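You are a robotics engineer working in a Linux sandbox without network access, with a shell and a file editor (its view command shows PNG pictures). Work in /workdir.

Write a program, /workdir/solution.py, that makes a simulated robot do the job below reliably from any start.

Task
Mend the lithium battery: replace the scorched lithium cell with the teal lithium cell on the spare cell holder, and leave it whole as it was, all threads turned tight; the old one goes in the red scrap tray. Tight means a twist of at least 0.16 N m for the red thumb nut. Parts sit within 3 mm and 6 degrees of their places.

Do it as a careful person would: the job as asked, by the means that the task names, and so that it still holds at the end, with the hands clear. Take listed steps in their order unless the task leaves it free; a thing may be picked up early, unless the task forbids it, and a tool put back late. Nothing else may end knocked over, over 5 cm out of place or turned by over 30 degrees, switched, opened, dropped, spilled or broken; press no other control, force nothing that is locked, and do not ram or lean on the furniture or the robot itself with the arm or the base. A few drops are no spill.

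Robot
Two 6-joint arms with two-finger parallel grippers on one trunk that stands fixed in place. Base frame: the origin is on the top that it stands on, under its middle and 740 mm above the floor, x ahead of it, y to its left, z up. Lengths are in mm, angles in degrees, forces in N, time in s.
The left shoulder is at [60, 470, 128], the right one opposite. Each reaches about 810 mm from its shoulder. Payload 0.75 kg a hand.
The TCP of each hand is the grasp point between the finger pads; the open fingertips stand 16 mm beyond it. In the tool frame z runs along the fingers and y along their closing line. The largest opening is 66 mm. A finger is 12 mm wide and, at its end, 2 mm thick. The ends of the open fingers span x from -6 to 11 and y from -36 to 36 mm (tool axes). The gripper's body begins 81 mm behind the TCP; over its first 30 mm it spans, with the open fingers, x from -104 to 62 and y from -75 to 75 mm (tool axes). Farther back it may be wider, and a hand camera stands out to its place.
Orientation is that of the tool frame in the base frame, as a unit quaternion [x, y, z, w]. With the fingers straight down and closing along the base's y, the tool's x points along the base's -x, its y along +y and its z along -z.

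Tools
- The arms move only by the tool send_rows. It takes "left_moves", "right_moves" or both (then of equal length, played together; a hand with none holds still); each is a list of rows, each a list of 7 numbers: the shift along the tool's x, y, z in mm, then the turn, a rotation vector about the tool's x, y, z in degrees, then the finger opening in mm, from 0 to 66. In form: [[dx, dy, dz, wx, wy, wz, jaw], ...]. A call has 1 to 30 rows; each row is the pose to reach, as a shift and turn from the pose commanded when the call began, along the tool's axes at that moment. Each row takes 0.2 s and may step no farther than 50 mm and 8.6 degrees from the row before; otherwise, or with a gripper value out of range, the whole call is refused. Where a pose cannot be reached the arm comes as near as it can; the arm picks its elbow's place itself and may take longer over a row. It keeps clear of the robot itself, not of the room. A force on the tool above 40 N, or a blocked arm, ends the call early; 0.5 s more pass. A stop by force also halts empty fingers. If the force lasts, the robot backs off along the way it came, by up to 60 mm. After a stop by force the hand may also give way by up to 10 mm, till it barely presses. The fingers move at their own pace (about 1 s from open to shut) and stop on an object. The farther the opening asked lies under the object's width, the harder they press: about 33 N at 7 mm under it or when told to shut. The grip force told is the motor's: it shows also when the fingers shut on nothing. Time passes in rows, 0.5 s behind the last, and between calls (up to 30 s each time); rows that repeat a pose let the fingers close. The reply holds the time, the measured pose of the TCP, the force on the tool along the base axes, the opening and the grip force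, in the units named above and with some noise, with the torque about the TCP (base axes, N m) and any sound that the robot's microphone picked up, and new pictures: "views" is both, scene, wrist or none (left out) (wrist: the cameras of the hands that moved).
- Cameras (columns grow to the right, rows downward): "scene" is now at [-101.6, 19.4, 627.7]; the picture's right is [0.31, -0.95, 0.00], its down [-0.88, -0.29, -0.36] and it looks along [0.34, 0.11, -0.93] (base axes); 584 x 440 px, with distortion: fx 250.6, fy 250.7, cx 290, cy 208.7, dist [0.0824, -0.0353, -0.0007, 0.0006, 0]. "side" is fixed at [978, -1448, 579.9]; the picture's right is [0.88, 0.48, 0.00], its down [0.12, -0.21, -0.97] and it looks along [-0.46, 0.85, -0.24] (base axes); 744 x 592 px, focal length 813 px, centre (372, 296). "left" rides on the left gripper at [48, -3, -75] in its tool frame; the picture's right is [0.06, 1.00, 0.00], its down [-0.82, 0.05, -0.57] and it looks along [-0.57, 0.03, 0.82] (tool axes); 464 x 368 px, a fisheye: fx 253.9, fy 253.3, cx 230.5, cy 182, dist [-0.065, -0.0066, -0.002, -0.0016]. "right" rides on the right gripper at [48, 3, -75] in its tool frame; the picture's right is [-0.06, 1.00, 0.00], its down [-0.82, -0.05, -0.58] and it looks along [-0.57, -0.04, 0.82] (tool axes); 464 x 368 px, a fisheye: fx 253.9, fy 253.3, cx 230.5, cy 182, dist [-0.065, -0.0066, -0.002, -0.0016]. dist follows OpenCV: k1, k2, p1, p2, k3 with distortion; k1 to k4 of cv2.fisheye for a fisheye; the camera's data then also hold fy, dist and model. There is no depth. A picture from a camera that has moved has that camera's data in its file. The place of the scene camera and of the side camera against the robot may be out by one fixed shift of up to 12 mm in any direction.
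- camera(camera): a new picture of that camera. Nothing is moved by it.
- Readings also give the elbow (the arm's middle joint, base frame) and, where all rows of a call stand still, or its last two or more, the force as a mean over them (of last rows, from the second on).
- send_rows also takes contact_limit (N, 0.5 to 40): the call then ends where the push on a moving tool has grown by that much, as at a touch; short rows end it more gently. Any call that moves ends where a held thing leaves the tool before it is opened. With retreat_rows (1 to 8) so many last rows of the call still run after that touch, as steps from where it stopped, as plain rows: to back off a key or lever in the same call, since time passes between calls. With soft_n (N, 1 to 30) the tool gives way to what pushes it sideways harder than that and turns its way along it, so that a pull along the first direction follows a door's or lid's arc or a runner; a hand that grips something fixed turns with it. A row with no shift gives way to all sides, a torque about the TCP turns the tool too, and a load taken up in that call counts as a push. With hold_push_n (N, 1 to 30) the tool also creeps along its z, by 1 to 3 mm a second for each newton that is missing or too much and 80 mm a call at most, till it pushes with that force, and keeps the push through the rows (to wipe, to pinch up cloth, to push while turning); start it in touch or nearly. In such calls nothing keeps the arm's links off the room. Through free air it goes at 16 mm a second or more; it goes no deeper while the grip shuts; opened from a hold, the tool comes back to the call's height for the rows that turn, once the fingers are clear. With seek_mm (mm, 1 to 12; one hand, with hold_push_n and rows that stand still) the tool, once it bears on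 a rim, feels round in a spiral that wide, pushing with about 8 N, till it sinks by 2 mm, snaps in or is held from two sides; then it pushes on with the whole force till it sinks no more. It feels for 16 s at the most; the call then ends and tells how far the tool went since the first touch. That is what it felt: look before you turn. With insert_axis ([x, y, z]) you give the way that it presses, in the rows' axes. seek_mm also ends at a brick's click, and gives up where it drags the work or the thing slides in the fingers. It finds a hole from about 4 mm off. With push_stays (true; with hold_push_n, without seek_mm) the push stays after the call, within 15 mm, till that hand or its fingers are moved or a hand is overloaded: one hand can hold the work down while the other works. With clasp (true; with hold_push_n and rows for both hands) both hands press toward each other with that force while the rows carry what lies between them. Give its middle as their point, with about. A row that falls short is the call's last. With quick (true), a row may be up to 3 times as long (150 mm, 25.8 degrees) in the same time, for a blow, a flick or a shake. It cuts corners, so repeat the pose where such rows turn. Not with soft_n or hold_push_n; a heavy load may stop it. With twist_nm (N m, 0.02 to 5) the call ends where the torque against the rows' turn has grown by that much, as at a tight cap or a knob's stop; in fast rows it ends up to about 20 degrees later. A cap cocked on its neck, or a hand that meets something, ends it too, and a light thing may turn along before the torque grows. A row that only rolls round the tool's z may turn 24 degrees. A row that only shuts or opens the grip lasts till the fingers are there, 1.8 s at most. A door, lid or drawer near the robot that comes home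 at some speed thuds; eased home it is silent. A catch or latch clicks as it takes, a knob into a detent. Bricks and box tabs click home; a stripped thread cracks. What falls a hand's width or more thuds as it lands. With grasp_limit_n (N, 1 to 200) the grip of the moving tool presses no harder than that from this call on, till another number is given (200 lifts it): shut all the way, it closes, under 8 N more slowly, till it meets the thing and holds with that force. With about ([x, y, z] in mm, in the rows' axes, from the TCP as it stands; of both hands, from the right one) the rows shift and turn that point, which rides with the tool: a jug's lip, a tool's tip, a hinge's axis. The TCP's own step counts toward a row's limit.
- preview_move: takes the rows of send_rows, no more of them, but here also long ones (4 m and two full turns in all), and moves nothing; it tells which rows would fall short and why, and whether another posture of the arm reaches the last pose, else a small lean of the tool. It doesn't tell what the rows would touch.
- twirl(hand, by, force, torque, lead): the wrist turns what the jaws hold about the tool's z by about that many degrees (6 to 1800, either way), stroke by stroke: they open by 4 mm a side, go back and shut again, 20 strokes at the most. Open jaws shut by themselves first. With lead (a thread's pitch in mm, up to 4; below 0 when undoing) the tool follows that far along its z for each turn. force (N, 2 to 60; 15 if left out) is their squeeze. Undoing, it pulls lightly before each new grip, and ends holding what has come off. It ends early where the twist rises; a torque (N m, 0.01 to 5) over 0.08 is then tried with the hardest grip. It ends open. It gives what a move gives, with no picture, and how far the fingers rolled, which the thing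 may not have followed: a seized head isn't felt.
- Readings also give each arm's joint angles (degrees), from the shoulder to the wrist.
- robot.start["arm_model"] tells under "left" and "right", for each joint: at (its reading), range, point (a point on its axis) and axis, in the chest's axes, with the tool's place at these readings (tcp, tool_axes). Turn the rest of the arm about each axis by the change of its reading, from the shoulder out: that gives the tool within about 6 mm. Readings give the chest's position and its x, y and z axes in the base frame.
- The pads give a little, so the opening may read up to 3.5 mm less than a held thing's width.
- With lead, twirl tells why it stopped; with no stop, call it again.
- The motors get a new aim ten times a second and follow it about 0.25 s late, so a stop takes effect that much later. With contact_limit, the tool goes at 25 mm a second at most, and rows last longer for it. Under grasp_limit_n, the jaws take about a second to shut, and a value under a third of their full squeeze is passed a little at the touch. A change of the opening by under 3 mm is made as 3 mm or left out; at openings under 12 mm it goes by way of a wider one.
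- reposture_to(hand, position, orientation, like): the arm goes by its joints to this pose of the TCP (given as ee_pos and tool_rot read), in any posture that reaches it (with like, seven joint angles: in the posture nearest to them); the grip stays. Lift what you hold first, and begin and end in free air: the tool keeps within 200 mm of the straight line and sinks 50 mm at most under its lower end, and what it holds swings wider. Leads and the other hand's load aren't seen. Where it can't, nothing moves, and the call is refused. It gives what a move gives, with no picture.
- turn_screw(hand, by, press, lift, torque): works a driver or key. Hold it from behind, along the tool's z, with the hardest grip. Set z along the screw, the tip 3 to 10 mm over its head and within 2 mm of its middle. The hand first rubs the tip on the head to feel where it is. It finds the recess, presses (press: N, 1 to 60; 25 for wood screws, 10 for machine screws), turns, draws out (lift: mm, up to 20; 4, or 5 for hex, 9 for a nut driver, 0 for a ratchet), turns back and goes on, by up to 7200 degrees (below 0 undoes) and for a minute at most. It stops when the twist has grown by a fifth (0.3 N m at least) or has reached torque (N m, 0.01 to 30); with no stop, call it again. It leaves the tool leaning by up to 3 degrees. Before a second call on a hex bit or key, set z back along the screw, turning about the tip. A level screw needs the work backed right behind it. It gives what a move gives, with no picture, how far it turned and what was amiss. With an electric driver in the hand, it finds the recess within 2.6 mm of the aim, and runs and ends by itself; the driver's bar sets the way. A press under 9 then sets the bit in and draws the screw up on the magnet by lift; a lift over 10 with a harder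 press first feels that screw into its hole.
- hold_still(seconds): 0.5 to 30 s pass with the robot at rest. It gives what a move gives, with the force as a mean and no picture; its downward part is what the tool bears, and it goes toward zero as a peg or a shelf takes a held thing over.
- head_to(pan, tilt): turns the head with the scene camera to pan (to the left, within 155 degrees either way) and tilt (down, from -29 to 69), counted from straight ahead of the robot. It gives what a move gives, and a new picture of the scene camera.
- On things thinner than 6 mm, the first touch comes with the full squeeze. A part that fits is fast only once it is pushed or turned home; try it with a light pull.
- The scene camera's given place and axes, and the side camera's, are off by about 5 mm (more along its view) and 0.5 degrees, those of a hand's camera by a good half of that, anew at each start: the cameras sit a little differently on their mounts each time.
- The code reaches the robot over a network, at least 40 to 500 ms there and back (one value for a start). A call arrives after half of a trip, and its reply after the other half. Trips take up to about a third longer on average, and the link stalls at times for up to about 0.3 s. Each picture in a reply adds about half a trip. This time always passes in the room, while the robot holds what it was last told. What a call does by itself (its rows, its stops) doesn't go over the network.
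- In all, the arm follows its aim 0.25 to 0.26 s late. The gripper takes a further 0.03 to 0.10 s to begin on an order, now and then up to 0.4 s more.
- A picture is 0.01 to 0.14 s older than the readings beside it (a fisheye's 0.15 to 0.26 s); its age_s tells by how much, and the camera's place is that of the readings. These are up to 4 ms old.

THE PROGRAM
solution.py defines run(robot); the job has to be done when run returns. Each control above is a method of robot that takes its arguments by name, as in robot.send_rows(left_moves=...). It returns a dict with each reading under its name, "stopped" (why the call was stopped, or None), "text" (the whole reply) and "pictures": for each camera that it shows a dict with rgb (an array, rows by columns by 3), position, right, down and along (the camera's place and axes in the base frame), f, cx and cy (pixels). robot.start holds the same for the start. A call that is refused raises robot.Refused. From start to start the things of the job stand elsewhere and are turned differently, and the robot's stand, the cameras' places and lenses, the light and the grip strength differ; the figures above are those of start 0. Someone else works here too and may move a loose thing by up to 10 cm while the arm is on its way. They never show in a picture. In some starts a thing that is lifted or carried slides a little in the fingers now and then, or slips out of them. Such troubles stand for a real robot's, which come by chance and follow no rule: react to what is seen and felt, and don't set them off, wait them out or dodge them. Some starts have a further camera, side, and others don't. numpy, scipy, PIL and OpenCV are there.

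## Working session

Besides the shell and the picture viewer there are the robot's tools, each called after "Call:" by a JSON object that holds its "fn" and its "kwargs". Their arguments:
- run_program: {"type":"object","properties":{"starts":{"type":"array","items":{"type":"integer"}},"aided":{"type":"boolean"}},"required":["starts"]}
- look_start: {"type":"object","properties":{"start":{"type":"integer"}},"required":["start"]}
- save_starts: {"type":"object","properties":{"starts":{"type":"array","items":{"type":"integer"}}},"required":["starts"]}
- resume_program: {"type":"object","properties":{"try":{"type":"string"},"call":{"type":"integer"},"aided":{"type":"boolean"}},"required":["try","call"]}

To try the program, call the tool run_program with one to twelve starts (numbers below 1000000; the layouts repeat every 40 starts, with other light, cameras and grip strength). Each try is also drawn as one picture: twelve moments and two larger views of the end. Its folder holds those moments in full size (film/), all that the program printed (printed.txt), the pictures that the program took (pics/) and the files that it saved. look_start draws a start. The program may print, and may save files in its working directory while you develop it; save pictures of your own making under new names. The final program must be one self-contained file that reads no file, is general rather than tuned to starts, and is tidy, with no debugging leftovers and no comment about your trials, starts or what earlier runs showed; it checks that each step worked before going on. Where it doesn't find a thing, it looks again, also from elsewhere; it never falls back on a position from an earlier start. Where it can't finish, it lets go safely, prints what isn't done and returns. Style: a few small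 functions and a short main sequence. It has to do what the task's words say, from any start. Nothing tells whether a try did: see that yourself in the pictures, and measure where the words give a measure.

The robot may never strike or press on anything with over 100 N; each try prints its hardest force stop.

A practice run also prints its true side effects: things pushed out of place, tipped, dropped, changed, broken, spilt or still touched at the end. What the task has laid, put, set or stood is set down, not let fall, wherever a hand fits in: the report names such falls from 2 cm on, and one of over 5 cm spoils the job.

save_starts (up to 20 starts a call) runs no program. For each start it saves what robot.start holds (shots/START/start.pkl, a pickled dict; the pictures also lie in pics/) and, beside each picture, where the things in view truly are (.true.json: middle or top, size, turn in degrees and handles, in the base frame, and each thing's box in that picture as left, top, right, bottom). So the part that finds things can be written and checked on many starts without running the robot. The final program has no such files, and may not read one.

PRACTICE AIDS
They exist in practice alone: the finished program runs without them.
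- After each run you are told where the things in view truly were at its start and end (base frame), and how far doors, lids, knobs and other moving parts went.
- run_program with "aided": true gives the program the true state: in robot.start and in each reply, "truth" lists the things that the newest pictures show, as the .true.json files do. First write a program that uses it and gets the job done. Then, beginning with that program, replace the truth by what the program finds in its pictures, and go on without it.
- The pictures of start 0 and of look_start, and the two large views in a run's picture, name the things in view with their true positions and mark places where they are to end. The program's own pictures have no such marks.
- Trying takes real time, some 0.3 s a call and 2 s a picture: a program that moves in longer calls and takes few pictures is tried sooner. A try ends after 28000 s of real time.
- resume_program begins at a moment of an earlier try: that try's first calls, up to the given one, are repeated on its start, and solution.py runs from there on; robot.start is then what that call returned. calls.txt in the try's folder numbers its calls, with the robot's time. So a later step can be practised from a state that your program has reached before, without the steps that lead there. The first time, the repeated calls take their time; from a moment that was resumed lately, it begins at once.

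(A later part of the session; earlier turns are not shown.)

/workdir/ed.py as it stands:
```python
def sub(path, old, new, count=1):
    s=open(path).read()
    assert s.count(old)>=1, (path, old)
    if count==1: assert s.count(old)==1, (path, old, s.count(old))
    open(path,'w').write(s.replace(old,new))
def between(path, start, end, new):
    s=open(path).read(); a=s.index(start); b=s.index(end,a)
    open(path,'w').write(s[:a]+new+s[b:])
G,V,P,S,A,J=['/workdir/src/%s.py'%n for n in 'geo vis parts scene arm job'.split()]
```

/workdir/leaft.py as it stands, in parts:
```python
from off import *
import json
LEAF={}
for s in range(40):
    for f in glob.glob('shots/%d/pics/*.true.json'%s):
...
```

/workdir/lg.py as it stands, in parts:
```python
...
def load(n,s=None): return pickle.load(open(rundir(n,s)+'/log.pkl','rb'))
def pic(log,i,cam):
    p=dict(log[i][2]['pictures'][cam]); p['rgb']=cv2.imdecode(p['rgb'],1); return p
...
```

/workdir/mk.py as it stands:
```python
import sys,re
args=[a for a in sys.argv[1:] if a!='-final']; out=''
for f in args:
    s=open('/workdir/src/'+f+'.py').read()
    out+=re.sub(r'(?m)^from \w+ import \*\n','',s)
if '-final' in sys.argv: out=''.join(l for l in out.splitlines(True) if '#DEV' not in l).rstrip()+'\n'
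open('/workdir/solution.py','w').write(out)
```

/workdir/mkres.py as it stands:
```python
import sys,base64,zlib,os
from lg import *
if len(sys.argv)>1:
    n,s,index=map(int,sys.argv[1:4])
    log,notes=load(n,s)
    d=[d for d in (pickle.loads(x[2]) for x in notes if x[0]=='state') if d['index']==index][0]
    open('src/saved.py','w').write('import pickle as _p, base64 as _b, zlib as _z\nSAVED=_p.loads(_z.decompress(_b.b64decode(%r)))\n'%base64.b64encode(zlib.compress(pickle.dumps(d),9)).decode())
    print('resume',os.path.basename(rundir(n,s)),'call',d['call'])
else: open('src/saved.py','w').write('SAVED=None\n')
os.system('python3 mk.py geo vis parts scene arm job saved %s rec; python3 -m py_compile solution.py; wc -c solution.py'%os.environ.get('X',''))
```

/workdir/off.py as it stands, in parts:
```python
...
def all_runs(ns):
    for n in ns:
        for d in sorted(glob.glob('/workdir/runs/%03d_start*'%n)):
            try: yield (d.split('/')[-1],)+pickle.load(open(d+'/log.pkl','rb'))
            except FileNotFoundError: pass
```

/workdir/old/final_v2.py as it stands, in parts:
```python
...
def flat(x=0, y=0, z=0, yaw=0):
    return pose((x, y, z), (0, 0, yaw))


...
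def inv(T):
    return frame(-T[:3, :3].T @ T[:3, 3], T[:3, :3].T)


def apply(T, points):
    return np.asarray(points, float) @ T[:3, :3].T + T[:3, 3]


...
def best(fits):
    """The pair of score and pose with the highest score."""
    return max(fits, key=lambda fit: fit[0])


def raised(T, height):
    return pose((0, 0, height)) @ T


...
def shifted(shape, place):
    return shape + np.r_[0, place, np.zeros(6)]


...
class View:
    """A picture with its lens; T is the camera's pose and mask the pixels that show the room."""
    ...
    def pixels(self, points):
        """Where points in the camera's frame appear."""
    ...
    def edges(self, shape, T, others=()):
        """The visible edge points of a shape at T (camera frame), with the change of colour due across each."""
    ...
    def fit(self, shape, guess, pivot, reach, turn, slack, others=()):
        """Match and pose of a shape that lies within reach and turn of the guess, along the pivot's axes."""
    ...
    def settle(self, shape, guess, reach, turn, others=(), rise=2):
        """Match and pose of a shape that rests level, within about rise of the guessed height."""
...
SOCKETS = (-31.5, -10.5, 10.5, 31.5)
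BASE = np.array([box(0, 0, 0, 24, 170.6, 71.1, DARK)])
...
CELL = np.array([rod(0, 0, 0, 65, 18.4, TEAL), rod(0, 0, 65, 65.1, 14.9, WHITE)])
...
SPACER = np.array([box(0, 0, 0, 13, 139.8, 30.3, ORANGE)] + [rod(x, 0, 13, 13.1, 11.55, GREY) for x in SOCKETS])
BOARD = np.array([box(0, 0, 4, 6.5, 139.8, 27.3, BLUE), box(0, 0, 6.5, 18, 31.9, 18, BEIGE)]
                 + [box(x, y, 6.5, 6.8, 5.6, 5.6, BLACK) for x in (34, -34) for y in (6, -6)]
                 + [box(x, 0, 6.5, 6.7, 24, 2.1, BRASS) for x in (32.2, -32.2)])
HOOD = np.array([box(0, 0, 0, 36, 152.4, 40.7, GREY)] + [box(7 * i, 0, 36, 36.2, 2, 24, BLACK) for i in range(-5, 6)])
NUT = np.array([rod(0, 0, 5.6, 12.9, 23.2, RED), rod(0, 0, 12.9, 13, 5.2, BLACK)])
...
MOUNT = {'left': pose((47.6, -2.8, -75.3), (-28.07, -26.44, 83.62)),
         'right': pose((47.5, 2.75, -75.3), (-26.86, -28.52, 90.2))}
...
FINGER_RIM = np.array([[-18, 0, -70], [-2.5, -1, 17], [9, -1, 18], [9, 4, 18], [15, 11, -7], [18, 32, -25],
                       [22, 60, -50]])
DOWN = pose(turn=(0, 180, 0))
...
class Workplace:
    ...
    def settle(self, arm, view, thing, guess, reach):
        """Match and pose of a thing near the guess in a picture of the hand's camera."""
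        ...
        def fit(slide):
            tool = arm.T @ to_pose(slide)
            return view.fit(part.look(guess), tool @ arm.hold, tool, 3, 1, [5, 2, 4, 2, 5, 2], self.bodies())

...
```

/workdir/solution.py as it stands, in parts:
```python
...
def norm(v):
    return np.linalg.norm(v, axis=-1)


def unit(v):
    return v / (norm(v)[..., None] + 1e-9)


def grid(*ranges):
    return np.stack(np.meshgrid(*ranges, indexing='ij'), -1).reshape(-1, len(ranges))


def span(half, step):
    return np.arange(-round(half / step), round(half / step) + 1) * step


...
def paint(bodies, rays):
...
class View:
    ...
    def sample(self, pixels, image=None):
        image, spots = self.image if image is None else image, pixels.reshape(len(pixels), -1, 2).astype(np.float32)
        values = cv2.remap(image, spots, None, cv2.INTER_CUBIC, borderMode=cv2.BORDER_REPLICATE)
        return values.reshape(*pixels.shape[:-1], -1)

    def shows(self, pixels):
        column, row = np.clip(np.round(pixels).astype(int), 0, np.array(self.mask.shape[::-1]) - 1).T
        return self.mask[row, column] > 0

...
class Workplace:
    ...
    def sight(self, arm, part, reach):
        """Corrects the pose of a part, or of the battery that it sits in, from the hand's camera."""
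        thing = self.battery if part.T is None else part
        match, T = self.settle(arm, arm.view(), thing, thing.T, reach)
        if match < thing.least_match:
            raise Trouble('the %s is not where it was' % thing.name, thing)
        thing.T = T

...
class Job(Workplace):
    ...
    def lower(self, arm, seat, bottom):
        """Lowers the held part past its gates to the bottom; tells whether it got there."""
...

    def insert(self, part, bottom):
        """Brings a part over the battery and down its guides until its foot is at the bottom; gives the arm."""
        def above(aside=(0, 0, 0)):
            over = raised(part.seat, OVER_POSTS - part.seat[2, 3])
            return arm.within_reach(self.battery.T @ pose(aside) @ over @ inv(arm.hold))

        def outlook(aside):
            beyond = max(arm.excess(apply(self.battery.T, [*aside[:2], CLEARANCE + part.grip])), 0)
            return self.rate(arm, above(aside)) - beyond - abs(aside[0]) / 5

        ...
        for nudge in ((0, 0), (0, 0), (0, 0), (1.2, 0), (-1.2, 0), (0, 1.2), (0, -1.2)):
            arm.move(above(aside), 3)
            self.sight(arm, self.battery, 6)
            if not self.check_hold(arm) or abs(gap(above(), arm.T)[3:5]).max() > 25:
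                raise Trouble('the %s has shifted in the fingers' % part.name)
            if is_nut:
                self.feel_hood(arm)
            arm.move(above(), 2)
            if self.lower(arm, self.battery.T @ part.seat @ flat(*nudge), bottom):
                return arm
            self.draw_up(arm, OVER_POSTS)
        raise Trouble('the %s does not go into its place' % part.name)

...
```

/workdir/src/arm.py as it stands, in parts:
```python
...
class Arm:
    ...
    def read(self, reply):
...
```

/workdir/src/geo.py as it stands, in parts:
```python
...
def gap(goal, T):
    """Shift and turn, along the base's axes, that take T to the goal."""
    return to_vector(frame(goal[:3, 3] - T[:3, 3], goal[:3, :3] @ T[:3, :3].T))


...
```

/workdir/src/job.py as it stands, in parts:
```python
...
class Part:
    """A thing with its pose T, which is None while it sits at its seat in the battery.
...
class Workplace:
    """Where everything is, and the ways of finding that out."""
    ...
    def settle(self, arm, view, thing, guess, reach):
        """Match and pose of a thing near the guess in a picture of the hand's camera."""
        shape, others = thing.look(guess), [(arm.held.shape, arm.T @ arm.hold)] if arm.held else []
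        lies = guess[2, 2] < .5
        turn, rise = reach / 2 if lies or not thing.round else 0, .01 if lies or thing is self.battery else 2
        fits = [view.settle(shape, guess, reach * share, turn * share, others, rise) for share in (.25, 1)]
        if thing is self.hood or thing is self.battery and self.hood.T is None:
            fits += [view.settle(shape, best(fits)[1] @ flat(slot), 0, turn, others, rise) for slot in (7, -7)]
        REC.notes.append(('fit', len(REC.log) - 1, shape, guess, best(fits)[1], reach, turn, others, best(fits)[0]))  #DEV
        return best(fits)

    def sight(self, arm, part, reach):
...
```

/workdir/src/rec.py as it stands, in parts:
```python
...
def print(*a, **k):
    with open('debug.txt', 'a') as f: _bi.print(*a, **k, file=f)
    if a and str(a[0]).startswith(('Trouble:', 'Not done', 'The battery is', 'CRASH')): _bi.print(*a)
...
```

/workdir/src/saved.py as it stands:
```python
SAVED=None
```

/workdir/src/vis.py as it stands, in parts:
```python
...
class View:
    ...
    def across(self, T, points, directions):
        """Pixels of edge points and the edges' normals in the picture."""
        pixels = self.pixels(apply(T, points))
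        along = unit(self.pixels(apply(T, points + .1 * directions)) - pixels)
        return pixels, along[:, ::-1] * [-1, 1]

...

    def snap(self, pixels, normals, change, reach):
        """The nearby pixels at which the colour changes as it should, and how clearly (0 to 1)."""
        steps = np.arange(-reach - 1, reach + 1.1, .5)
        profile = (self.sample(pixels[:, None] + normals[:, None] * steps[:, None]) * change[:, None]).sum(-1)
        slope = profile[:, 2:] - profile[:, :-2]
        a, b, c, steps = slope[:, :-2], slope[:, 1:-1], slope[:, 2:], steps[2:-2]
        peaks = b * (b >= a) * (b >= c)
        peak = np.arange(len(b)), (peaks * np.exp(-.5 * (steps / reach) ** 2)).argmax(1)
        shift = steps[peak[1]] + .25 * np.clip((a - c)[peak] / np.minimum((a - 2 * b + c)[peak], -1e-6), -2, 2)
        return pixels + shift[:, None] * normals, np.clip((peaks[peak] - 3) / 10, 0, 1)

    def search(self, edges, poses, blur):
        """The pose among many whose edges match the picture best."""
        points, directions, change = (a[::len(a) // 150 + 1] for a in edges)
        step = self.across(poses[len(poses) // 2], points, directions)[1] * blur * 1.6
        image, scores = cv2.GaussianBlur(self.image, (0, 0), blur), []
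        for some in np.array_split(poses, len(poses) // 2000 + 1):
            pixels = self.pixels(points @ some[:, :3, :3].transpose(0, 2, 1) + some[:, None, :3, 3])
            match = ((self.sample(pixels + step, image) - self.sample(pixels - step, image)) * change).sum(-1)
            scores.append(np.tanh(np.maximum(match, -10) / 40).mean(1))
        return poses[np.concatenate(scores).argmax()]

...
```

View /workdir/v/m.png

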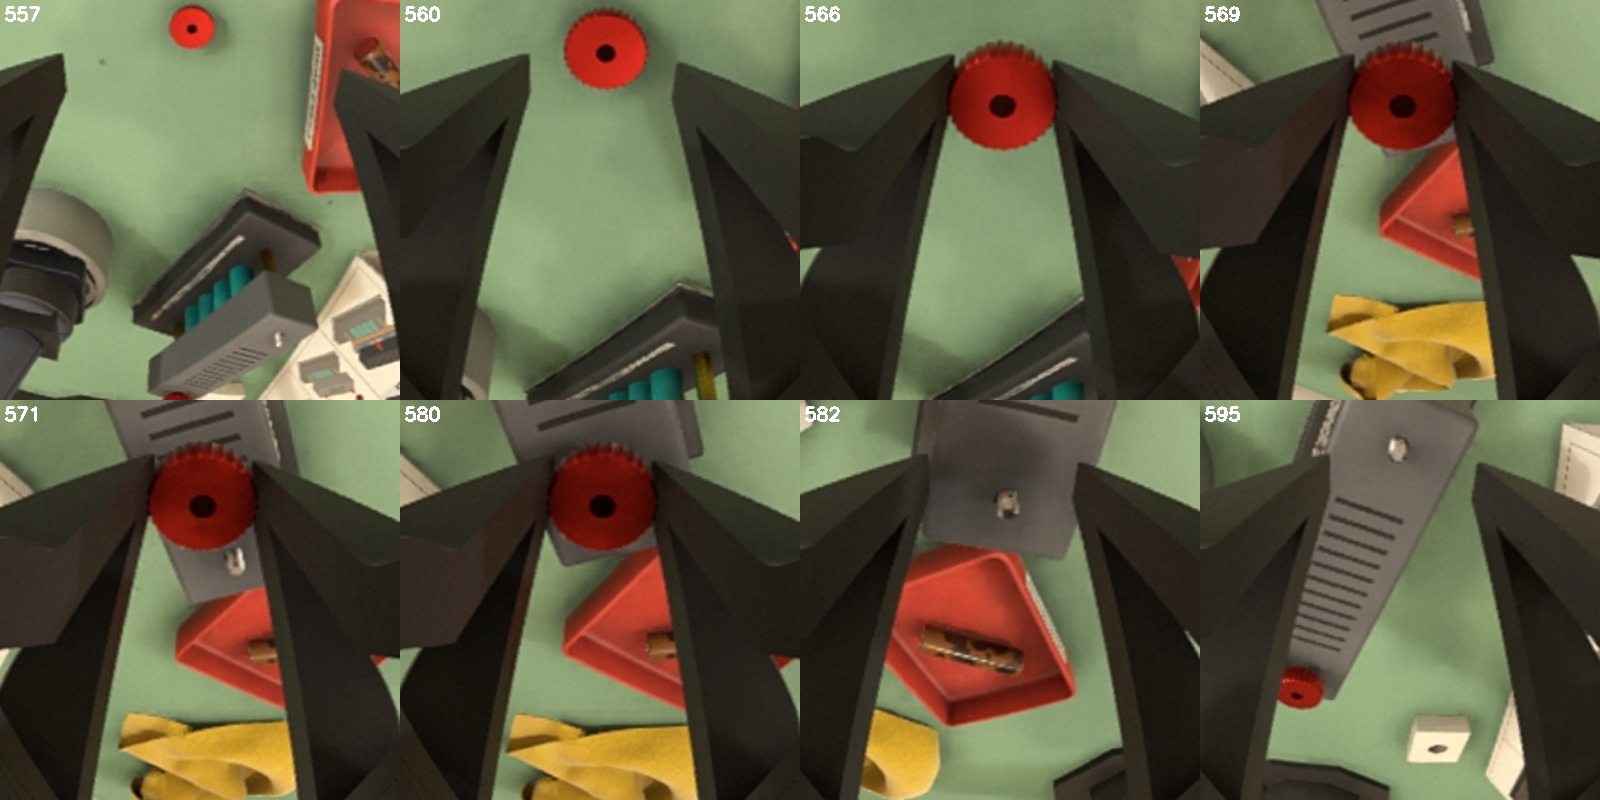

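```bash
cd /workdir; cat off.py | head -40; cat > t70.py <<'EOF'
import importlib.util,json,cv2,numpy as np
sp=importlib.util.spec_from_file_location('f','old/final_v2.py'); F=importlib.util.module_from_spec(sp); sp.loader.exec_module(F)
globals().update({k:v for k,v in F.__dict__.items() if not k.startswith('__')})
np.set_printoptions(precision=1,suppress=True,linewidth=200)
d='runs/069_start1140/pics/'
def view(n,width):
    j=json.load(open(d+'%d_left.json'%n)); j['rgb']=cv2.imread(d+'%d_left.png'%n)[...,::-1].copy()
    v=View(j)
    rim=np.linspace(FINGER_RIM[:-1],FINGER_RIM[1:],6,axis=1).reshape(-1,3)+[0,width/2,0]
    for side in (1,-1):
        px=v.pixels(apply(inv(MOUNT['left']),rim*[1,side,1]))
        cv2.fillPoly(v.mask,[np.r_[px,[[230+side*400,px[-1,1]],[230+side*400,500],[px[0,0],500]]].astype(np.int32)],0)
    return v
shape=np.vstack([BASE]+[shifted(CELL,(x,0,8)) for x in SOCKETS]+[shifted(SPACER,(0,0,64)),shifted(BOARD,(0,0,73)),shifted(HOOD,(0,0,60)),shifted(NUT,(60,0,96))])
ims=[]
for n in (569,571,580,582):
    v=view(n,22.8 if n<582 else 34); tool=v.T@inv(MOUNT['left'])
    others=[]
    if n<582:
        m,N=v.fit(NUT,tool@inv(flat(0,0,19.5)@DOWN),tool,4,0,[5,3,4,2,5,2]); others=[(NUT,N)]
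    B=flat(137,-12,0,-111); fits=[]
    for dx in range(-21,22,7):
        for dz in (0,-8):
            G=B@flat(dx,0,dz); m,T=v.fit(shape,G,raised(G,100),12,3,[30,30,10,4,4,8],others); fits.append((m,T))
    m,T=best(fits); print(n,'best %.2f'%m,'nut in battery',apply(inv(T),others[0][1][:3,3]) if others else '', 'tool',apply(inv(T),tool[:3,3]))
    v.T=inv(T)@v.T; others=[(s,inv(T)@P) for s,P in others]
    print('   ',[ '%d: %.2f %s'%(dx,*(lambda f:(f[0],f[1][:2,3]))(v.settle(shape,flat(dx),0,3,others,.01))) for dx in (-14,-7,0,7,14)])
    im=cv2.resize(v.rgb[...,::-1],None,fx=1.5,fy=1.5); im[cv2.resize(v.mask,im.shape[1::-1])==0]//=2
    p=v.edges(shape,inv(v.T),[(s,inv(v.T)@P) for s,P in others])[0]
    for x,y in v.pixels(apply(inv(v.T),p))*1.5+.25: cv2.circle(im,(int(x),int(y)),1,(0,255,255),-1)
    ims.append(im)
cv2.imwrite('v/m.png',np.vstack([np.hstack(ims[:2]),np.hstack(ims[2:])]))
EOF
python3 t70.py
```

```text
from lg import *
import time
from job import *
import job as JJ, arm as AA
class R: 
    notes=[]; log=[]; tag=""
JJ.REC=AA.REC=R
_src=open('src/rec.py').read()
def _thaw(x, parts):
    if isinstance(x, tuple) and len(x) == 2 and isinstance(x[0], str) and x[0] == '#part': return parts[x[1]]
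    if isinstance(x, list): return [_thaw(y, parts) for y in x]
    return x
def job_at(log,notes,index):
    class Rob: start=log[0][2]
    L=[d for d in (pickle.loads(x[2]) for x in notes if x[0]=='state') if d['index']==index]
    if not L: return None
    S=L[0]; job=Job(Rob)
    parts = [Part.__new__(Part) for _ in S['parts']]
    for p, d in zip(parts, S['parts']): p.__dict__.update(d)
    job.__dict__.update({k: _thaw(v, parts) for k, v in S['job'].items()})
    job.hood = job.layers[2]
    for a, d in zip(job.arms, S['arms']): a.__dict__.update({k: _thaw(v, parts) for k, v in d.items()})
    if 'space' in S: job.bench = Bench.__new__(Bench); job.bench.space = S['space'].astype(np.float32)
    return job
def all_runs(ns):
    for n in ns:
        for d in sorted(glob.glob('/workdir/runs/%03d_start*'%n)):
            try: yield (d.split('/')[-1],)+pickle.load(open(d+'/log.pkl','rb'))
            except FileNotFoundError: pass
569 best 0.91 nut in battery [-38.   -1.4 131.7] tool [-41.8   0.2 149.1]
    ['-14: 0.88 [-14.   0.]', '-7: 0.90 [-7.  0.]', '0: 0.91 [-0.  0.]', '7: 0.91 [ 7. -0.]', '14: 0.90 [14.  0.]']
571 best 0.91 nut in battery [-29.3  -0.6 115.3] tool [-33.4   0.9 132.5]
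    ['-14: 0.90 [-14.   0.]', '-7: 0.91 [-7. -0.]', '0: 0.90 [-0. -0.]', '7: 0.89 [7. 0.]', '14: 0.89 [14.  0.]']
580 best 0.98 nut in battery [-52.6   1.4  98.4] tool [-55.7   2.8 117.2]
    ['-14: 0.82 [-14.  -0.]', '-7: 0.85 [-7.  0.]', '0: 0.98 [ 0. -0.]', '7: 0.95 [ 7. -0.]', '14: 0.94 [14.  0.]']
582 best 0.76 nut in battery  tool [-64.4   2.4 118.3]
    ['-14: 0.74 [-14.   0.]', '-7: 0.80 [-7.   0.1]', '0: 0.76 [0.  0.1]', '7: 0.74 [7.  0.1]', '14: 0.71 [14.  0.]']
```

View /workdir/v/m.png

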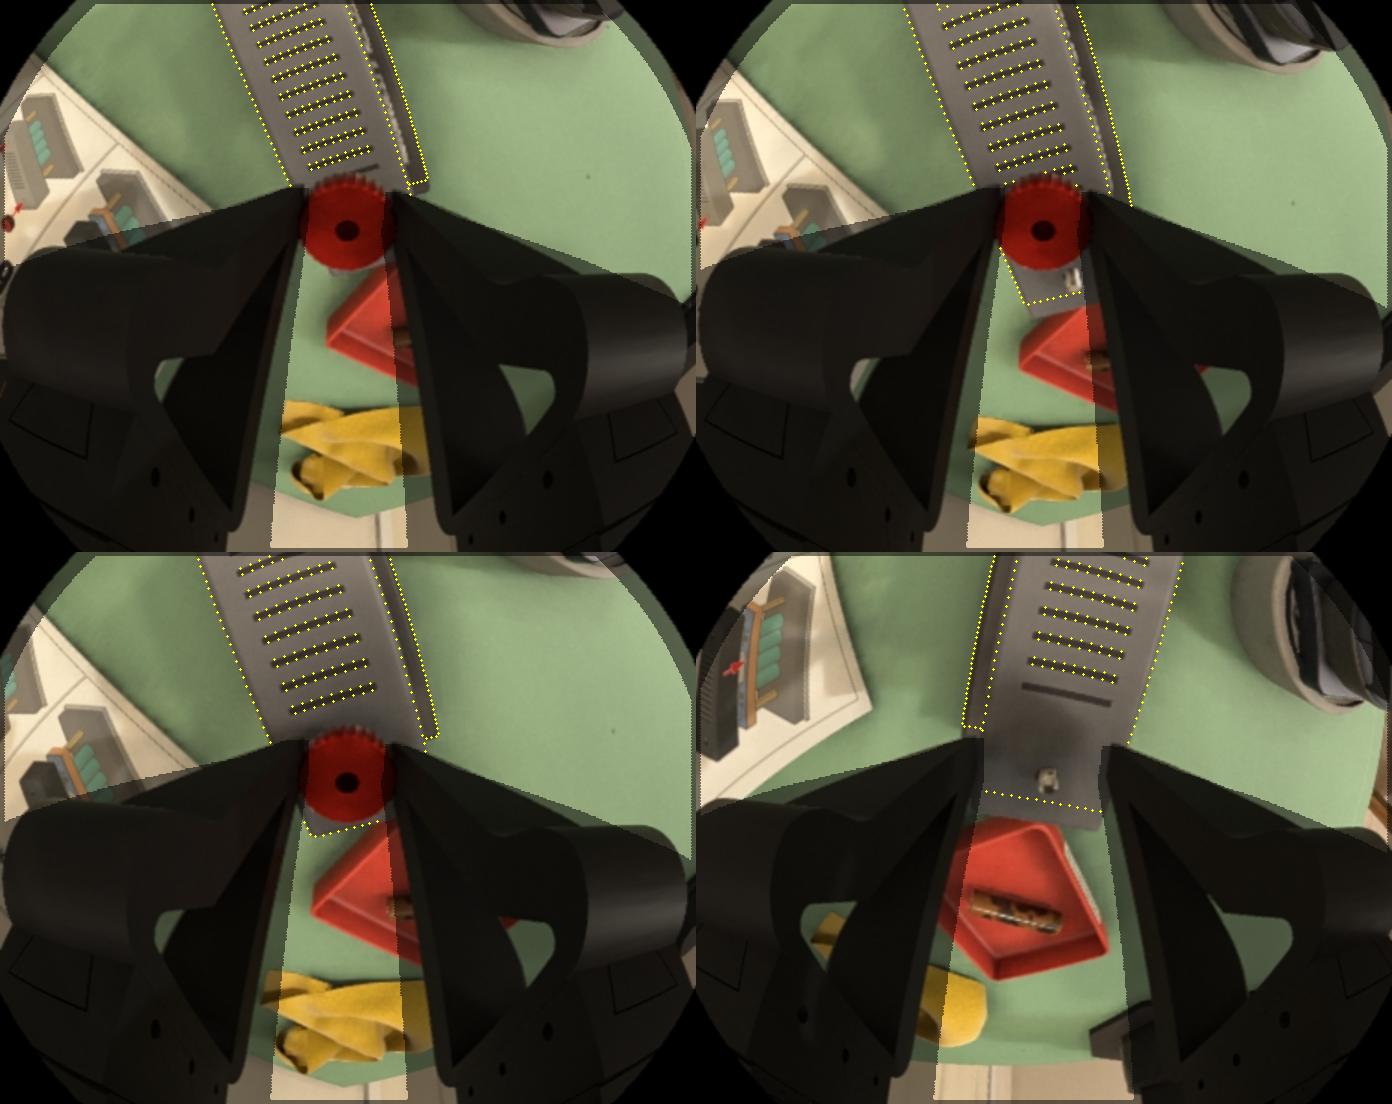

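```bash
cd /workdir; python3 mkres.py >/dev/null; cp old/final_v2.py solution.py; cat > t71.py <<'EOF'
from off import *
import sys,builtins
def slots(view,T,others):
    """rows agree"""
    points=grid(span(49,7),span(9,3),[36.2])
    seen=apply(inv(view.T)@T,points); px=view.pixels(seen)
    clear=view.shows(px)&(paint([(s,inv(view.T)@P) for s,P in others],unit(seen))[0]>norm(seen))
    line,*beside=(view.sample(view.pixels(apply(inv(view.T)@T,points+[x,0,0]))).sum(-1) for x in (0,-3.5,3.5))
    dark=line<.85*np.minimum(*beside)
    return np.sum(clear*np.where(dark==(abs(points[:,0])<36),1,-1)), dark,clear
out=[]; t0=time.time()
for name,log,notes in all_runs(list(map(int,sys.argv[1:]))):
    for x in notes:
        if x[0]=='view': V=x
        if x[0]!='fit': continue
        _,i,shape,guess,T,reach,turn,others,match=x
        slot=[s for s in shape if abs(s[5]-12)<.01 and abs(s[4]-1)<.01]
        if not slot or match<.4: continue
        if 'nut' not in V[3] and not others and np.random.rand()<.6: continue
        view=View(pic(log,V[1],V[2]),V[4]); view.mask=V[7]
        rise=.01 if len(shape)>12 else 2
        fits=[(match,T)]+[view.settle(shape,T@flat(s),0,turn,others,rise) for s in (7,-7)]
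        n=np.array([len(view.edges(shape,inv(view.T)@P,[(s,inv(view.T)@Q) for s,Q in others])[0]) for _,P in fits]); m=np.array([f[0] for f in fits])
        ev=n*(m-.5*m.max())
        z=slot[0][3]-36.1; sl=[slots(view,raised(T@flat(s),z),others+[(shape[shape[:,3]>z+37],T)]*int((shape[:,3]>z+37).any()))[0] for s in (0,7,-7)]
        out.append((name,V[1],V[3],match,m[0]-m[1:].max(),ev[0]-ev[1:].max(),sl[0]-max(sl[1:]),sl[0],n[0]))
pickle.dump(out,open('v/ev%s.pkl'%sys.argv[1],'wb')); builtins.print(len(out),time.time()-t0)
EOF
(python3 t71.py 67 > /tmp/a.txt 2>&1 & python3 t71.py 62 > /tmp/b.txt 2>&1; wait); cat /tmp/a.txt /tmp/b.txt; python3 - <<'EOF'
import pickle,numpy as np
o=pickle.load(open('/workdir/v/ev67.pkl','rb'))+pickle.load(open('/workdir/v/ev62.pkl','rb'))
a=np.array([r[3:] for r in o]); np.set_printoptions(precision=3,suppress=True)
for k,nm in ((1,'share'),(2,'count'),(3,'slots')): print(nm,np.percentile(a[:,k],[0,1,3,10,25,50]))
for k in (5,6):
    for r in sorted(o,key=lambda r:r[k])[:9]: print(r[0],r[1],r[2],np.array(r[3:]))
    print()
EOF
```

```text
159 83.52682900428772
147 79.27430129051208
share [0.009 0.013 0.026 0.046 0.109 0.198]
count [ 5.369  9.042 12.507 17.162 38.465 84.701]
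slots [-4.  -2.   0.   6.5 14.  21. ]
062_start1100 526 sight battery 6 [  0.927   0.016   5.369   0.     60.    272.   ]
067_start1112 429 sight battery 6 [  0.835   0.026   7.388  -2.     59.    270.   ]
067_start1097 477 sight battery 6 [  0.938   0.029   8.862  -2.     59.    274.   ]
062_start1072 455 sight battery 6 [  0.881   0.027   9.015   0.     63.    271.   ]
067_start1112 427 sight battery 25 [  0.919   0.011   9.559   2.     64.    294.   ]
062_start1118 436 sight battery 25 [  0.908   0.017  10.472  -2.     68.    301.   ]
067_start1098 414 sight battery 25 [  0.953   0.009  10.692   2.     67.    292.   ]
067_start1109 458 sight battery 6 [  0.912   0.034  11.456  -2.     57.    277.   ]
062_start1072 468 sight battery 6 [  0.891   0.038  11.483  -2.     59.    269.   ]

062_start1094 410 sight battery 25 [  0.973   0.009  13.326  -4.     61.    330.   ]
067_start1097 477 sight battery 6 [  0.938   0.029   8.862  -2.     59.    274.   ]
067_start1109 458 sight battery 6 [  0.912   0.034  11.456  -2.     57.    277.   ]
067_start1112 429 sight battery 6 [  0.835   0.026   7.388  -2.     59.    270.   ]
062_start1072 468 sight battery 6 [  0.891   0.038  11.483  -2.     59.    269.   ]
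062_start1093 422 sight battery 25 [  0.908   0.013  15.029  -2.     55.    305.   ]
062_start1118 436 sight battery 25 [  0.908   0.017  10.472  -2.     68.    301.   ]
067_start1098 416 sight battery 6 [  0.949   0.046  12.763   0.     55.    268.   ]
062_start1072 455 sight battery 6 [  0.881   0.027   9.015   0.     63.    271.   ]
```

```bash
cd /workdir; cat > e_new.py <<'EOF'
from ed import *
sub(J,"""        if thing is self.hood or thing is self.battery and self.hood.T is None:
            fits += [view.settle(shape, best(fits)[1] @ flat(slot), 0, turn, others, rise) for slot in (7, -7)]
        REC.notes.append(('fit', len(REC.log) - 1, shape, guess, best(fits)[1], reach, turn, others, best(fits)[0]))  #DEV
        return best(fits)
""","""        match, T = best(fits)
        if thing is self.hood or thing is self.battery and self.hood.T is None:
            # The hood's slots look alike, so the fit with the most edges met and the fewest missed is taken.
            fits = [(match, T)] + [view.settle(shape, T @ flat(x), 0, turn, others, rise) for x in (7, -7, 14, -14)]
            match, T = max(fits, key=lambda fit: (fit[0] - match / 2) * view.count_edges(shape, fit[1], others))
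        REC.notes.append(('fit', len(REC.log) - 1, shape, guess, T, reach, turn, others, match))  #DEV
        return match, T
""")
sub(V,"""    def snap(self, pixels,""","""    def count_edges(self, shape, T, others):
        to_camera = inv(self.T)
        return len(self.edges(shape, to_camera @ T, [(s, to_camera @ P) for s, P in others])[0])

    def snap(self, pixels,""")
EOF
python3 e_new.py; cat > t72.py <<'EOF'
from off import *
import sys,builtins
class Th: pass
def run_settle(view,shape,guess,reach,others,is_hood):
    W=Workplace.__new__(Workplace); th=Part('x',shape); W.hood=Th(); W.hood.T=None; W.battery=th
    if is_hood: W.hood=th; W.battery=None
    a=Th(); a.held=None
    if others: a.held=Th(); a.held.shape=others[0][0]; a.T=others[0][1]; a.hold=np.eye(4)
    return W.settle(a,view,th,guess,reach)
if __name__=='__main__':
  out=[]; low=[]
  for name,log,notes in all_runs(list(map(int,sys.argv[1:]))):
    B=None
    for x in notes:
        if x[0]=='view': V=x
        if x[0]=='hold' and V[3]=='hold nut' and B is not None and B[7] and 96<x[4][2,3]<104:
            view=View(pic(log,V[1],V[2]),V[4]); view.mask=V[7]; N=x[4]
            m,T=run_settle(view,B[2],B[4],6,[(NUT,N)],False); p=apply(inv(T),N[:3,3])
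            errs=[norm(gap(run_settle(view,B[2],B[4]@flat(s),6,[(NUT,N)],False)[1],T)[:2]) for s in (7,-7)]
            low.append((name,V[1],m,abs(p[0])-60,p[1],p[2],*errs))
        if x[0]!='fit': continue
        _,i,shape,guess,T,reach,turn,others,match=x
        slot=[s for s in shape if abs(s[5]-12)<.01 and abs(s[4]-1)<.01]
        if not slot: continue
        if len(shape)>12: B=x
        if match<.4 or not others and np.random.rand()<.75: continue
        view=View(pic(log,V[1],V[2]),V[4]); view.mask=V[7]
        m,P=run_settle(view,shape,guess@flat(np.random.choice([-7,0,7])),reach,others,len(shape)==12)
        out.append((name,V[1],V[3],match,m,norm(gap(P,T)[:2])))
  builtins.print(len(out),'differing:',[(r[0],r[1],r[2],np.round(r[3:],2).tolist()) for r in out if r[5]>1])
  a=np.array([r[2:] for r in low]); np.set_printoptions(precision=2,suppress=True); builtins.print(len(a),a.min(0),a.max(0))
EOF
(python3 t72.py 67 63 > /tmp/a.txt 2>&1 & python3 t72.py 62 61 > /tmp/b.txt 2>&1; wait); cat /tmp/a.txt /tmp/b.txt
python3 - <<'EOF'
s=open('/workdir/t70.py').read()
s=s[:s.index("    print('   ',[")].replace("import importlib.util,json,cv2,numpy as np","import json\nfrom t72 import *\nfrom builtins import print")
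s='\n'.join(l for l in s.split('\n') if not l.startswith(('sp=','globals')))
s+="    print('   ',[(dx,run_settle(v,shape,flat(dx),r,others,False)[1][0,3].round(1)) for dx in (-14,-7,0,7,14) for r in (25 if n==569 else 6,)])\n"
open('/workdir/t73.py','w').write(s)
EOF
python3 t73.py
```

```text
168 differing: [('063_start1082', 414, 'sight battery 6', [0.89, 0.83, 6.94]), ('063_start1095', 432, 'sight battery 25', [0.9, 0.89, 7.02]), ('063_start1095', 434, 'sight battery 6', [0.94, 0.88, 1.53])]
46 [ 0.66 -2.28 -1.66 98.43  0.    0.  ] [  0.98   1.56   1.82 101.43   0.85   0.05]
163 differing: []
46 [ 0.72 -2.14 -1.47 98.24  0.    0.  ] [  0.98   1.21   2.9  100.95   0.16   1.27]
569 best 0.91 nut in battery [-38.   -1.4 131.7] tool [-41.8   0.2 149.1]
    [(-14, np.float64(-7.0)), (-7, np.float64(-7.0)), (0, np.float64(-7.0)), (7, np.float64(-7.0)), (14, np.float64(-0.0))]
571 best 0.91 nut in battery [-29.3  -0.6 115.3] tool [-33.4   0.9 132.5]
    [(-14, np.float64(-7.0)), (-7, np.float64(-7.0)), (0, np.float64(-7.0)), (7, np.float64(-7.0)), (14, np.float64(-0.0))]
580 best 0.98 nut in battery [-52.6   1.4  98.4] tool [-55.7   2.8 117.2]
    [(-14, np.float64(0.0)), (-7, np.float64(0.0)), (0, np.float64(0.0)), (7, np.float64(0.0)), (14, np.float64(0.0))]
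582 best 0.76 nut in battery  tool [-64.4   2.4 118.3]
    [(-14, np.float64(-7.0)), (-7, np.float64(-7.0)), (0, np.float64(-7.0)), (7, np.float64(-7.0)), (14, np.float64(0.0))]
```

```bash
cd /workdir; cat > t74.py <<'EOF'
from t72 import *
from builtins import print
ims=[]
for run,st,idx in ((63,1082,414),(63,1095,432)):
    log,notes=load(run,st)
    for x in notes:
        if x[0]=='view': V=x
        if x[0]=='fit' and x[1]==idx: break
    _,i,shape,guess,T,reach,turn,others,match=x
    view=View(pic(log,V[1],V[2]),V[4]); view.mask=V[7]
    for s in (-14,-7,0,7,14):
        m,P=view.settle(shape,T@flat(s),0,turn,others,.01); n=view.count_edges(shape,P,others); print(st,s,'%.3f'%m,n,'%.1f'%((m-match/2)*n),(inv(T)@P)[:3,3].round(1))
    print([(inv(T)@run_settle(view,shape,guess@flat(s),reach,others,False)[1])[0,3].round(1) for s in (-7,0,7)])
    im=cv2.resize(view.rgb[...,::-1],None,fx=1.6,fy=1.6,interpolation=cv2.INTER_CUBIC)
    p=view.edges(shape,inv(view.T)@T,[(s,inv(view.T)@P) for s,P in others])[0]
    for a,b in view.pixels(apply(inv(view.T)@T,p))*1.6+.3: cv2.circle(im,(int(a),int(b)),1,(0,255,255),-1)
    ims.append(im[:420,120:640])
cv2.imwrite('v/m.png',np.hstack(ims))
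EOF
python3 t74.py; sed -n '/== 12/,/== 13/p' runs/063_start1082/debug.txt | head -14 | cut -c1-110; sed -n '/== 13/,/== 14/p' runs/063_start1095/debug.txt | head -12 | cut -c1-110
```

```text
1082 -14 0.859 280 116.0 [-14.  -0.  -0.]
1082 -7 0.830 264 101.8 [-7.  0. -0.]
1082 0 0.888 264 117.3 [ 0. -0. -0.]
1082 7 0.832 308 119.5 [ 6.9 -0.  -0. ]
1082 14 0.812 290 106.7 [13.9 -0.  -0. ]
[np.float64(6.9), np.float64(6.9), np.float64(6.9)]
1095 -14 0.865 261 108.6 [-14.  -0.   0.]
1095 -7 0.887 279 122.2 [-7.  0.  0.]
1095 0 0.898 296 133.0 [0. 0. 0.]
1095 7 0.894 321 142.9 [ 7. -0.  0.]
1095 14 0.841 339 132.9 [14. -0.  0.]
[np.float64(7.0), np.float64(7.0), np.float64(7.0)]
== 12 fasten the nut call 338 t=882
   sight nut 25 nut [ 0.8 -0.2  0.4 -0. ] 0.96
   sight nut 5 nut [-0.9  0.5 -0.5 -0. ] 0.93
   hold nut [-0.4  0.6  0.8  0.5  0.4  0. ] z 18.8 0.74 22.3 px 1.0 
   sight battery 25 battery [-1.2 -1.4  0.  -0.8] 0.99
   sight battery 6 battery [0.1 0.1 0.  0.1] 0.98
   hold nut [-0.2  0.6  1.   0.2  0.   0. ] z 18.6 0.83 22.2 px 1.1 
   feel -0.9
   gate 104 [0.4 0.6] [-0.9 -0.7 -0. ] at 101.8 
   gate 104 [0.4 0.6] [-0.6 -0.6  0.1] at 102.3 
   gate 104 [0.4 0.6] [-1.   0.2  0.1] at 100.7 
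   hold nut [ 0.8 -0.4 -1.  -0.1 -0.1 -0. ] z 20.1 0.83 22.2 px 1.3 
   stroke 1 0.0 off [-0.4  0.3 -0.4] z 99.2 m 0.77 
      turned to 159 w 22.7 twist 0.06
== 13 fasten the nut call 414 t=1021
   sight nut 25 nut [ 0.3  0.4 -0.3  0. ] 1.00
   sight nut 5 nut [-0.5 -0.6 -0.2  0. ] 0.90
   hold nut [0.2 0.5 1.  0.4 0.2 0. ] z 18.3 0.72 22.9 px 1.8 
   sight battery 25 battery [ -4.1 -12.9   0.   -0.8] 0.90
   sight battery 6 battery [2.8 6.2 0.  0.1] 0.94
   hold nut [-0.   0.1  0.4  0.1 -0.  -0. ] z 18.0 0.66 22.9 px 0.4 
   feel -0.7
   gate 104 [0.2 0.1] [ 0.6  0.8 -0. ] at 103.1 
   gate 104 [0.2 0.1] [-0.2 -0.1  0.2] at 100.6 
   hold nut [ 0.5 -0.9 -1.4  0.2  0.2 -0. ] z 19.4 0.60 22.9 px 1.6 
   stroke 1 0.0 off [ 0.7  0.5 -0.1] z 98.6 m 0.73 
```

View /workdir/v/m.png

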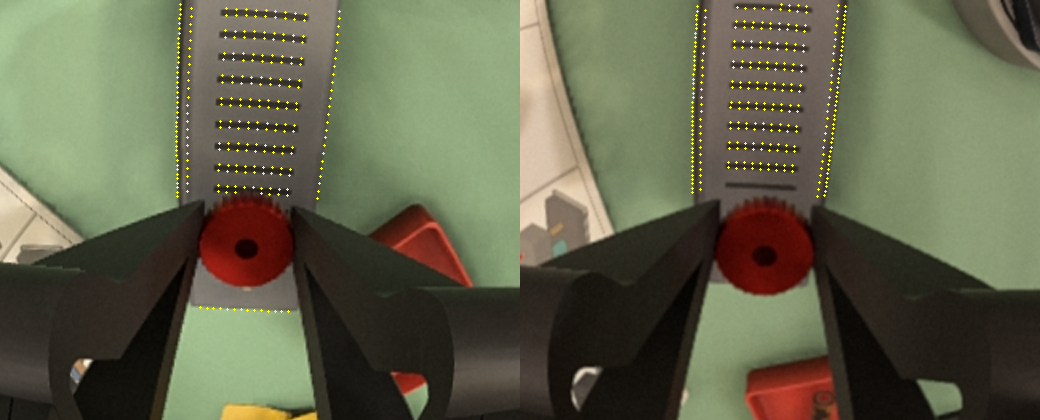

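```bash
cd /workdir; cat > e_new.py <<'EOF'
from ed import *
sub(J,"""            # The hood's slots look alike, so the fit with the most edges met and the fewest missed is taken.
""","""            # The hood's slots look alike, so a fit may be off by one or two of them.
""")
sub(J,"key=lambda fit: (fit[0] - match / 2) * view.count_edges(shape, fit[1], others))","key=lambda fit: view.evidence(shape, fit[1], others))")
sub(V,"""    def count_edges(self, shape, T, others):
        to_camera = inv(self.T)
        return len(self.edges(shape, to_camera @ T, [(s, to_camera @ P) for s, P in others])[0])

""","")
sub(V,"""    def search(self, edges, poses, blur):
""","""    def evidence(self, shape, T, others):
        \"\"\"How many more points are met than missed on the edges that run across a shape at T.\"\"\"
        to_camera = inv(self.T)
        points, directions, change = self.edges(shape, to_camera @ T, [(s, to_camera @ P) for s, P in others])
        if not len(points):
            return 0
        clear = self.snap(*self.across(to_camera @ T, points, directions), change, 2)[1]
        return abs(directions[:, 1]) @ (2 * clear - 1)

    def search(self, edges, poses, blur):
""")
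EOF
python3 e_new.py; cat > t75.py <<'EOF'
from t72 import *
from builtins import print
out=[]
for name,log,notes in all_runs(list(map(int,sys.argv[1:]))):
    for x in notes:
        if x[0]=='view': V=x
        if x[0]!='fit': continue
        _,i,shape,guess,T,reach,turn,others,match=x
        if not [s for s in shape if abs(s[5]-12)<.01 and abs(s[4]-1)<.01] or match<.4 or not others and np.random.rand()<.8: continue
        view=View(pic(log,V[1],V[2]),V[4]); view.mask=V[7]; rise=.01 if len(shape)>12 else 2
        fits=[(match,T)]+[view.settle(shape,T@flat(s),0,turn,others,rise) for s in (7,-7,14,-14)]
        ev=[view.evidence(shape,P,others) for _,P in fits]
        rival=[e for e,(m,P) in zip(ev,fits) if norm(gap(P,T)[:2])>1.2]
        out.append((round(ev[0]-max(rival),1),name,V[1],V[3],round(float(match),2),round(float(ev[0])),int(np.argmax(ev))))
out.sort(); print(len(out)); [print(*o) for o in out[:9]]
EOF
(python3 t75.py 67 63 59 > /tmp/a.txt 2>&1 & python3 t75.py 62 61 60 > /tmp/b.txt 2>&1; wait); cat /tmp/a.txt /tmp/b.txt; python3 t73.py | sed 's/np.float64//g'
```

```text
236
-23.0 063_start1095 432 sight battery 25 0.9 157 1
4.0 063_start1095 372 sight battery 25 0.95 179 0
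15.7 059_start1055 372 sight battery 25 0.93 162 0
16.4 063_start1087 428 sight battery 6 0.9 157 0
18.0 063_start1082 412 sight battery 25 0.88 194 0
18.0 067_start1112 427 sight battery 25 0.92 188 0
18.3 067_start1109 456 sight battery 25 0.94 189 0
18.5 067_start1098 416 sight battery 6 0.95 164 0
19.3 067_start1112 429 sight battery 6 0.83 167 0
227
2.8 060_start1060 468 sight battery 6 0.91 141 0
8.6 062_start1100 526 sight battery 6 0.93 154 0
9.6 061_start1073 418 sight battery 6 0.89 162 0
13.1 060_start1057 486 sight battery 25 0.93 184 0
15.8 062_start1072 455 sight battery 6 0.88 168 0
15.9 061_start1072 459 sight battery 25 0.86 183 0
16.2 062_start1118 436 sight battery 25 0.91 189 0
16.9 061_start1079 437 sight battery 25 0.87 148 0
17.0 060_start1060 466 sight battery 25 0.93 168 0
569 best 0.91 nut in battery [-38.   -1.4 131.7] tool [-41.8   0.2 149.1]
    [(-14, (-7.0)), (-7, (-7.0)), (0, (-7.0)), (7, (-7.0)), (14, (-0.0))]
571 best 0.91 nut in battery [-29.3  -0.6 115.3] tool [-33.4   0.9 132.5]
    [(-14, (-7.0)), (-7, (-7.0)), (0, (-7.0)), (7, (-7.0)), (14, (-0.0))]
580 best 0.98 nut in battery [-52.6   1.4  98.4] tool [-55.7   2.8 117.2]
    [(-14, (0.0)), (-7, (0.0)), (0, (0.0)), (7, (0.0)), (14, (0.0))]
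582 best 0.76 nut in battery  tool [-64.4   2.4 118.3]
    [(-14, (-7.0)), (-7, (-7.0)), (0, (-7.0)), (7, (-7.0)), (14, (0.0))]
```

```bash
cd /workdir; cat > e_new.py <<'EOF'
from ed import *
sub(J,"""            if self.lower(arm, self.battery.T @ part.seat @ flat(*nudge), bottom):
""","""            if self.lower(arm, self.battery.T @ part.seat @ flat(*nudge), bottom) and (not is_nut or self.on_post(arm)):
""")
sub(J,"""    def insert(self, part, bottom):
""","""    def on_post(self, arm):
        \"\"\"Tells whether the lowered nut is on its post rather than beside it.\"\"\"
        self.sight(arm, self.battery, 6)
        print('   on post', gap(self.battery.T @ arm.held.seat, arm.T @ arm.hold)[:3])  #DEV
        return norm(gap(self.battery.T @ arm.held.seat, arm.T @ arm.hold)[:2]) < 4.5

    def insert(self, part, bottom):
""")
EOF
python3 e_new.py; python3 mk.py -final geo vis parts scene arm job; awk 'length>120 {print FNR": "length}' solution.py; python3 lint.py; python3 mkres.py
```

```text
unused attr thing
long calibrate 24
long insert 32
76558 solution.py
```

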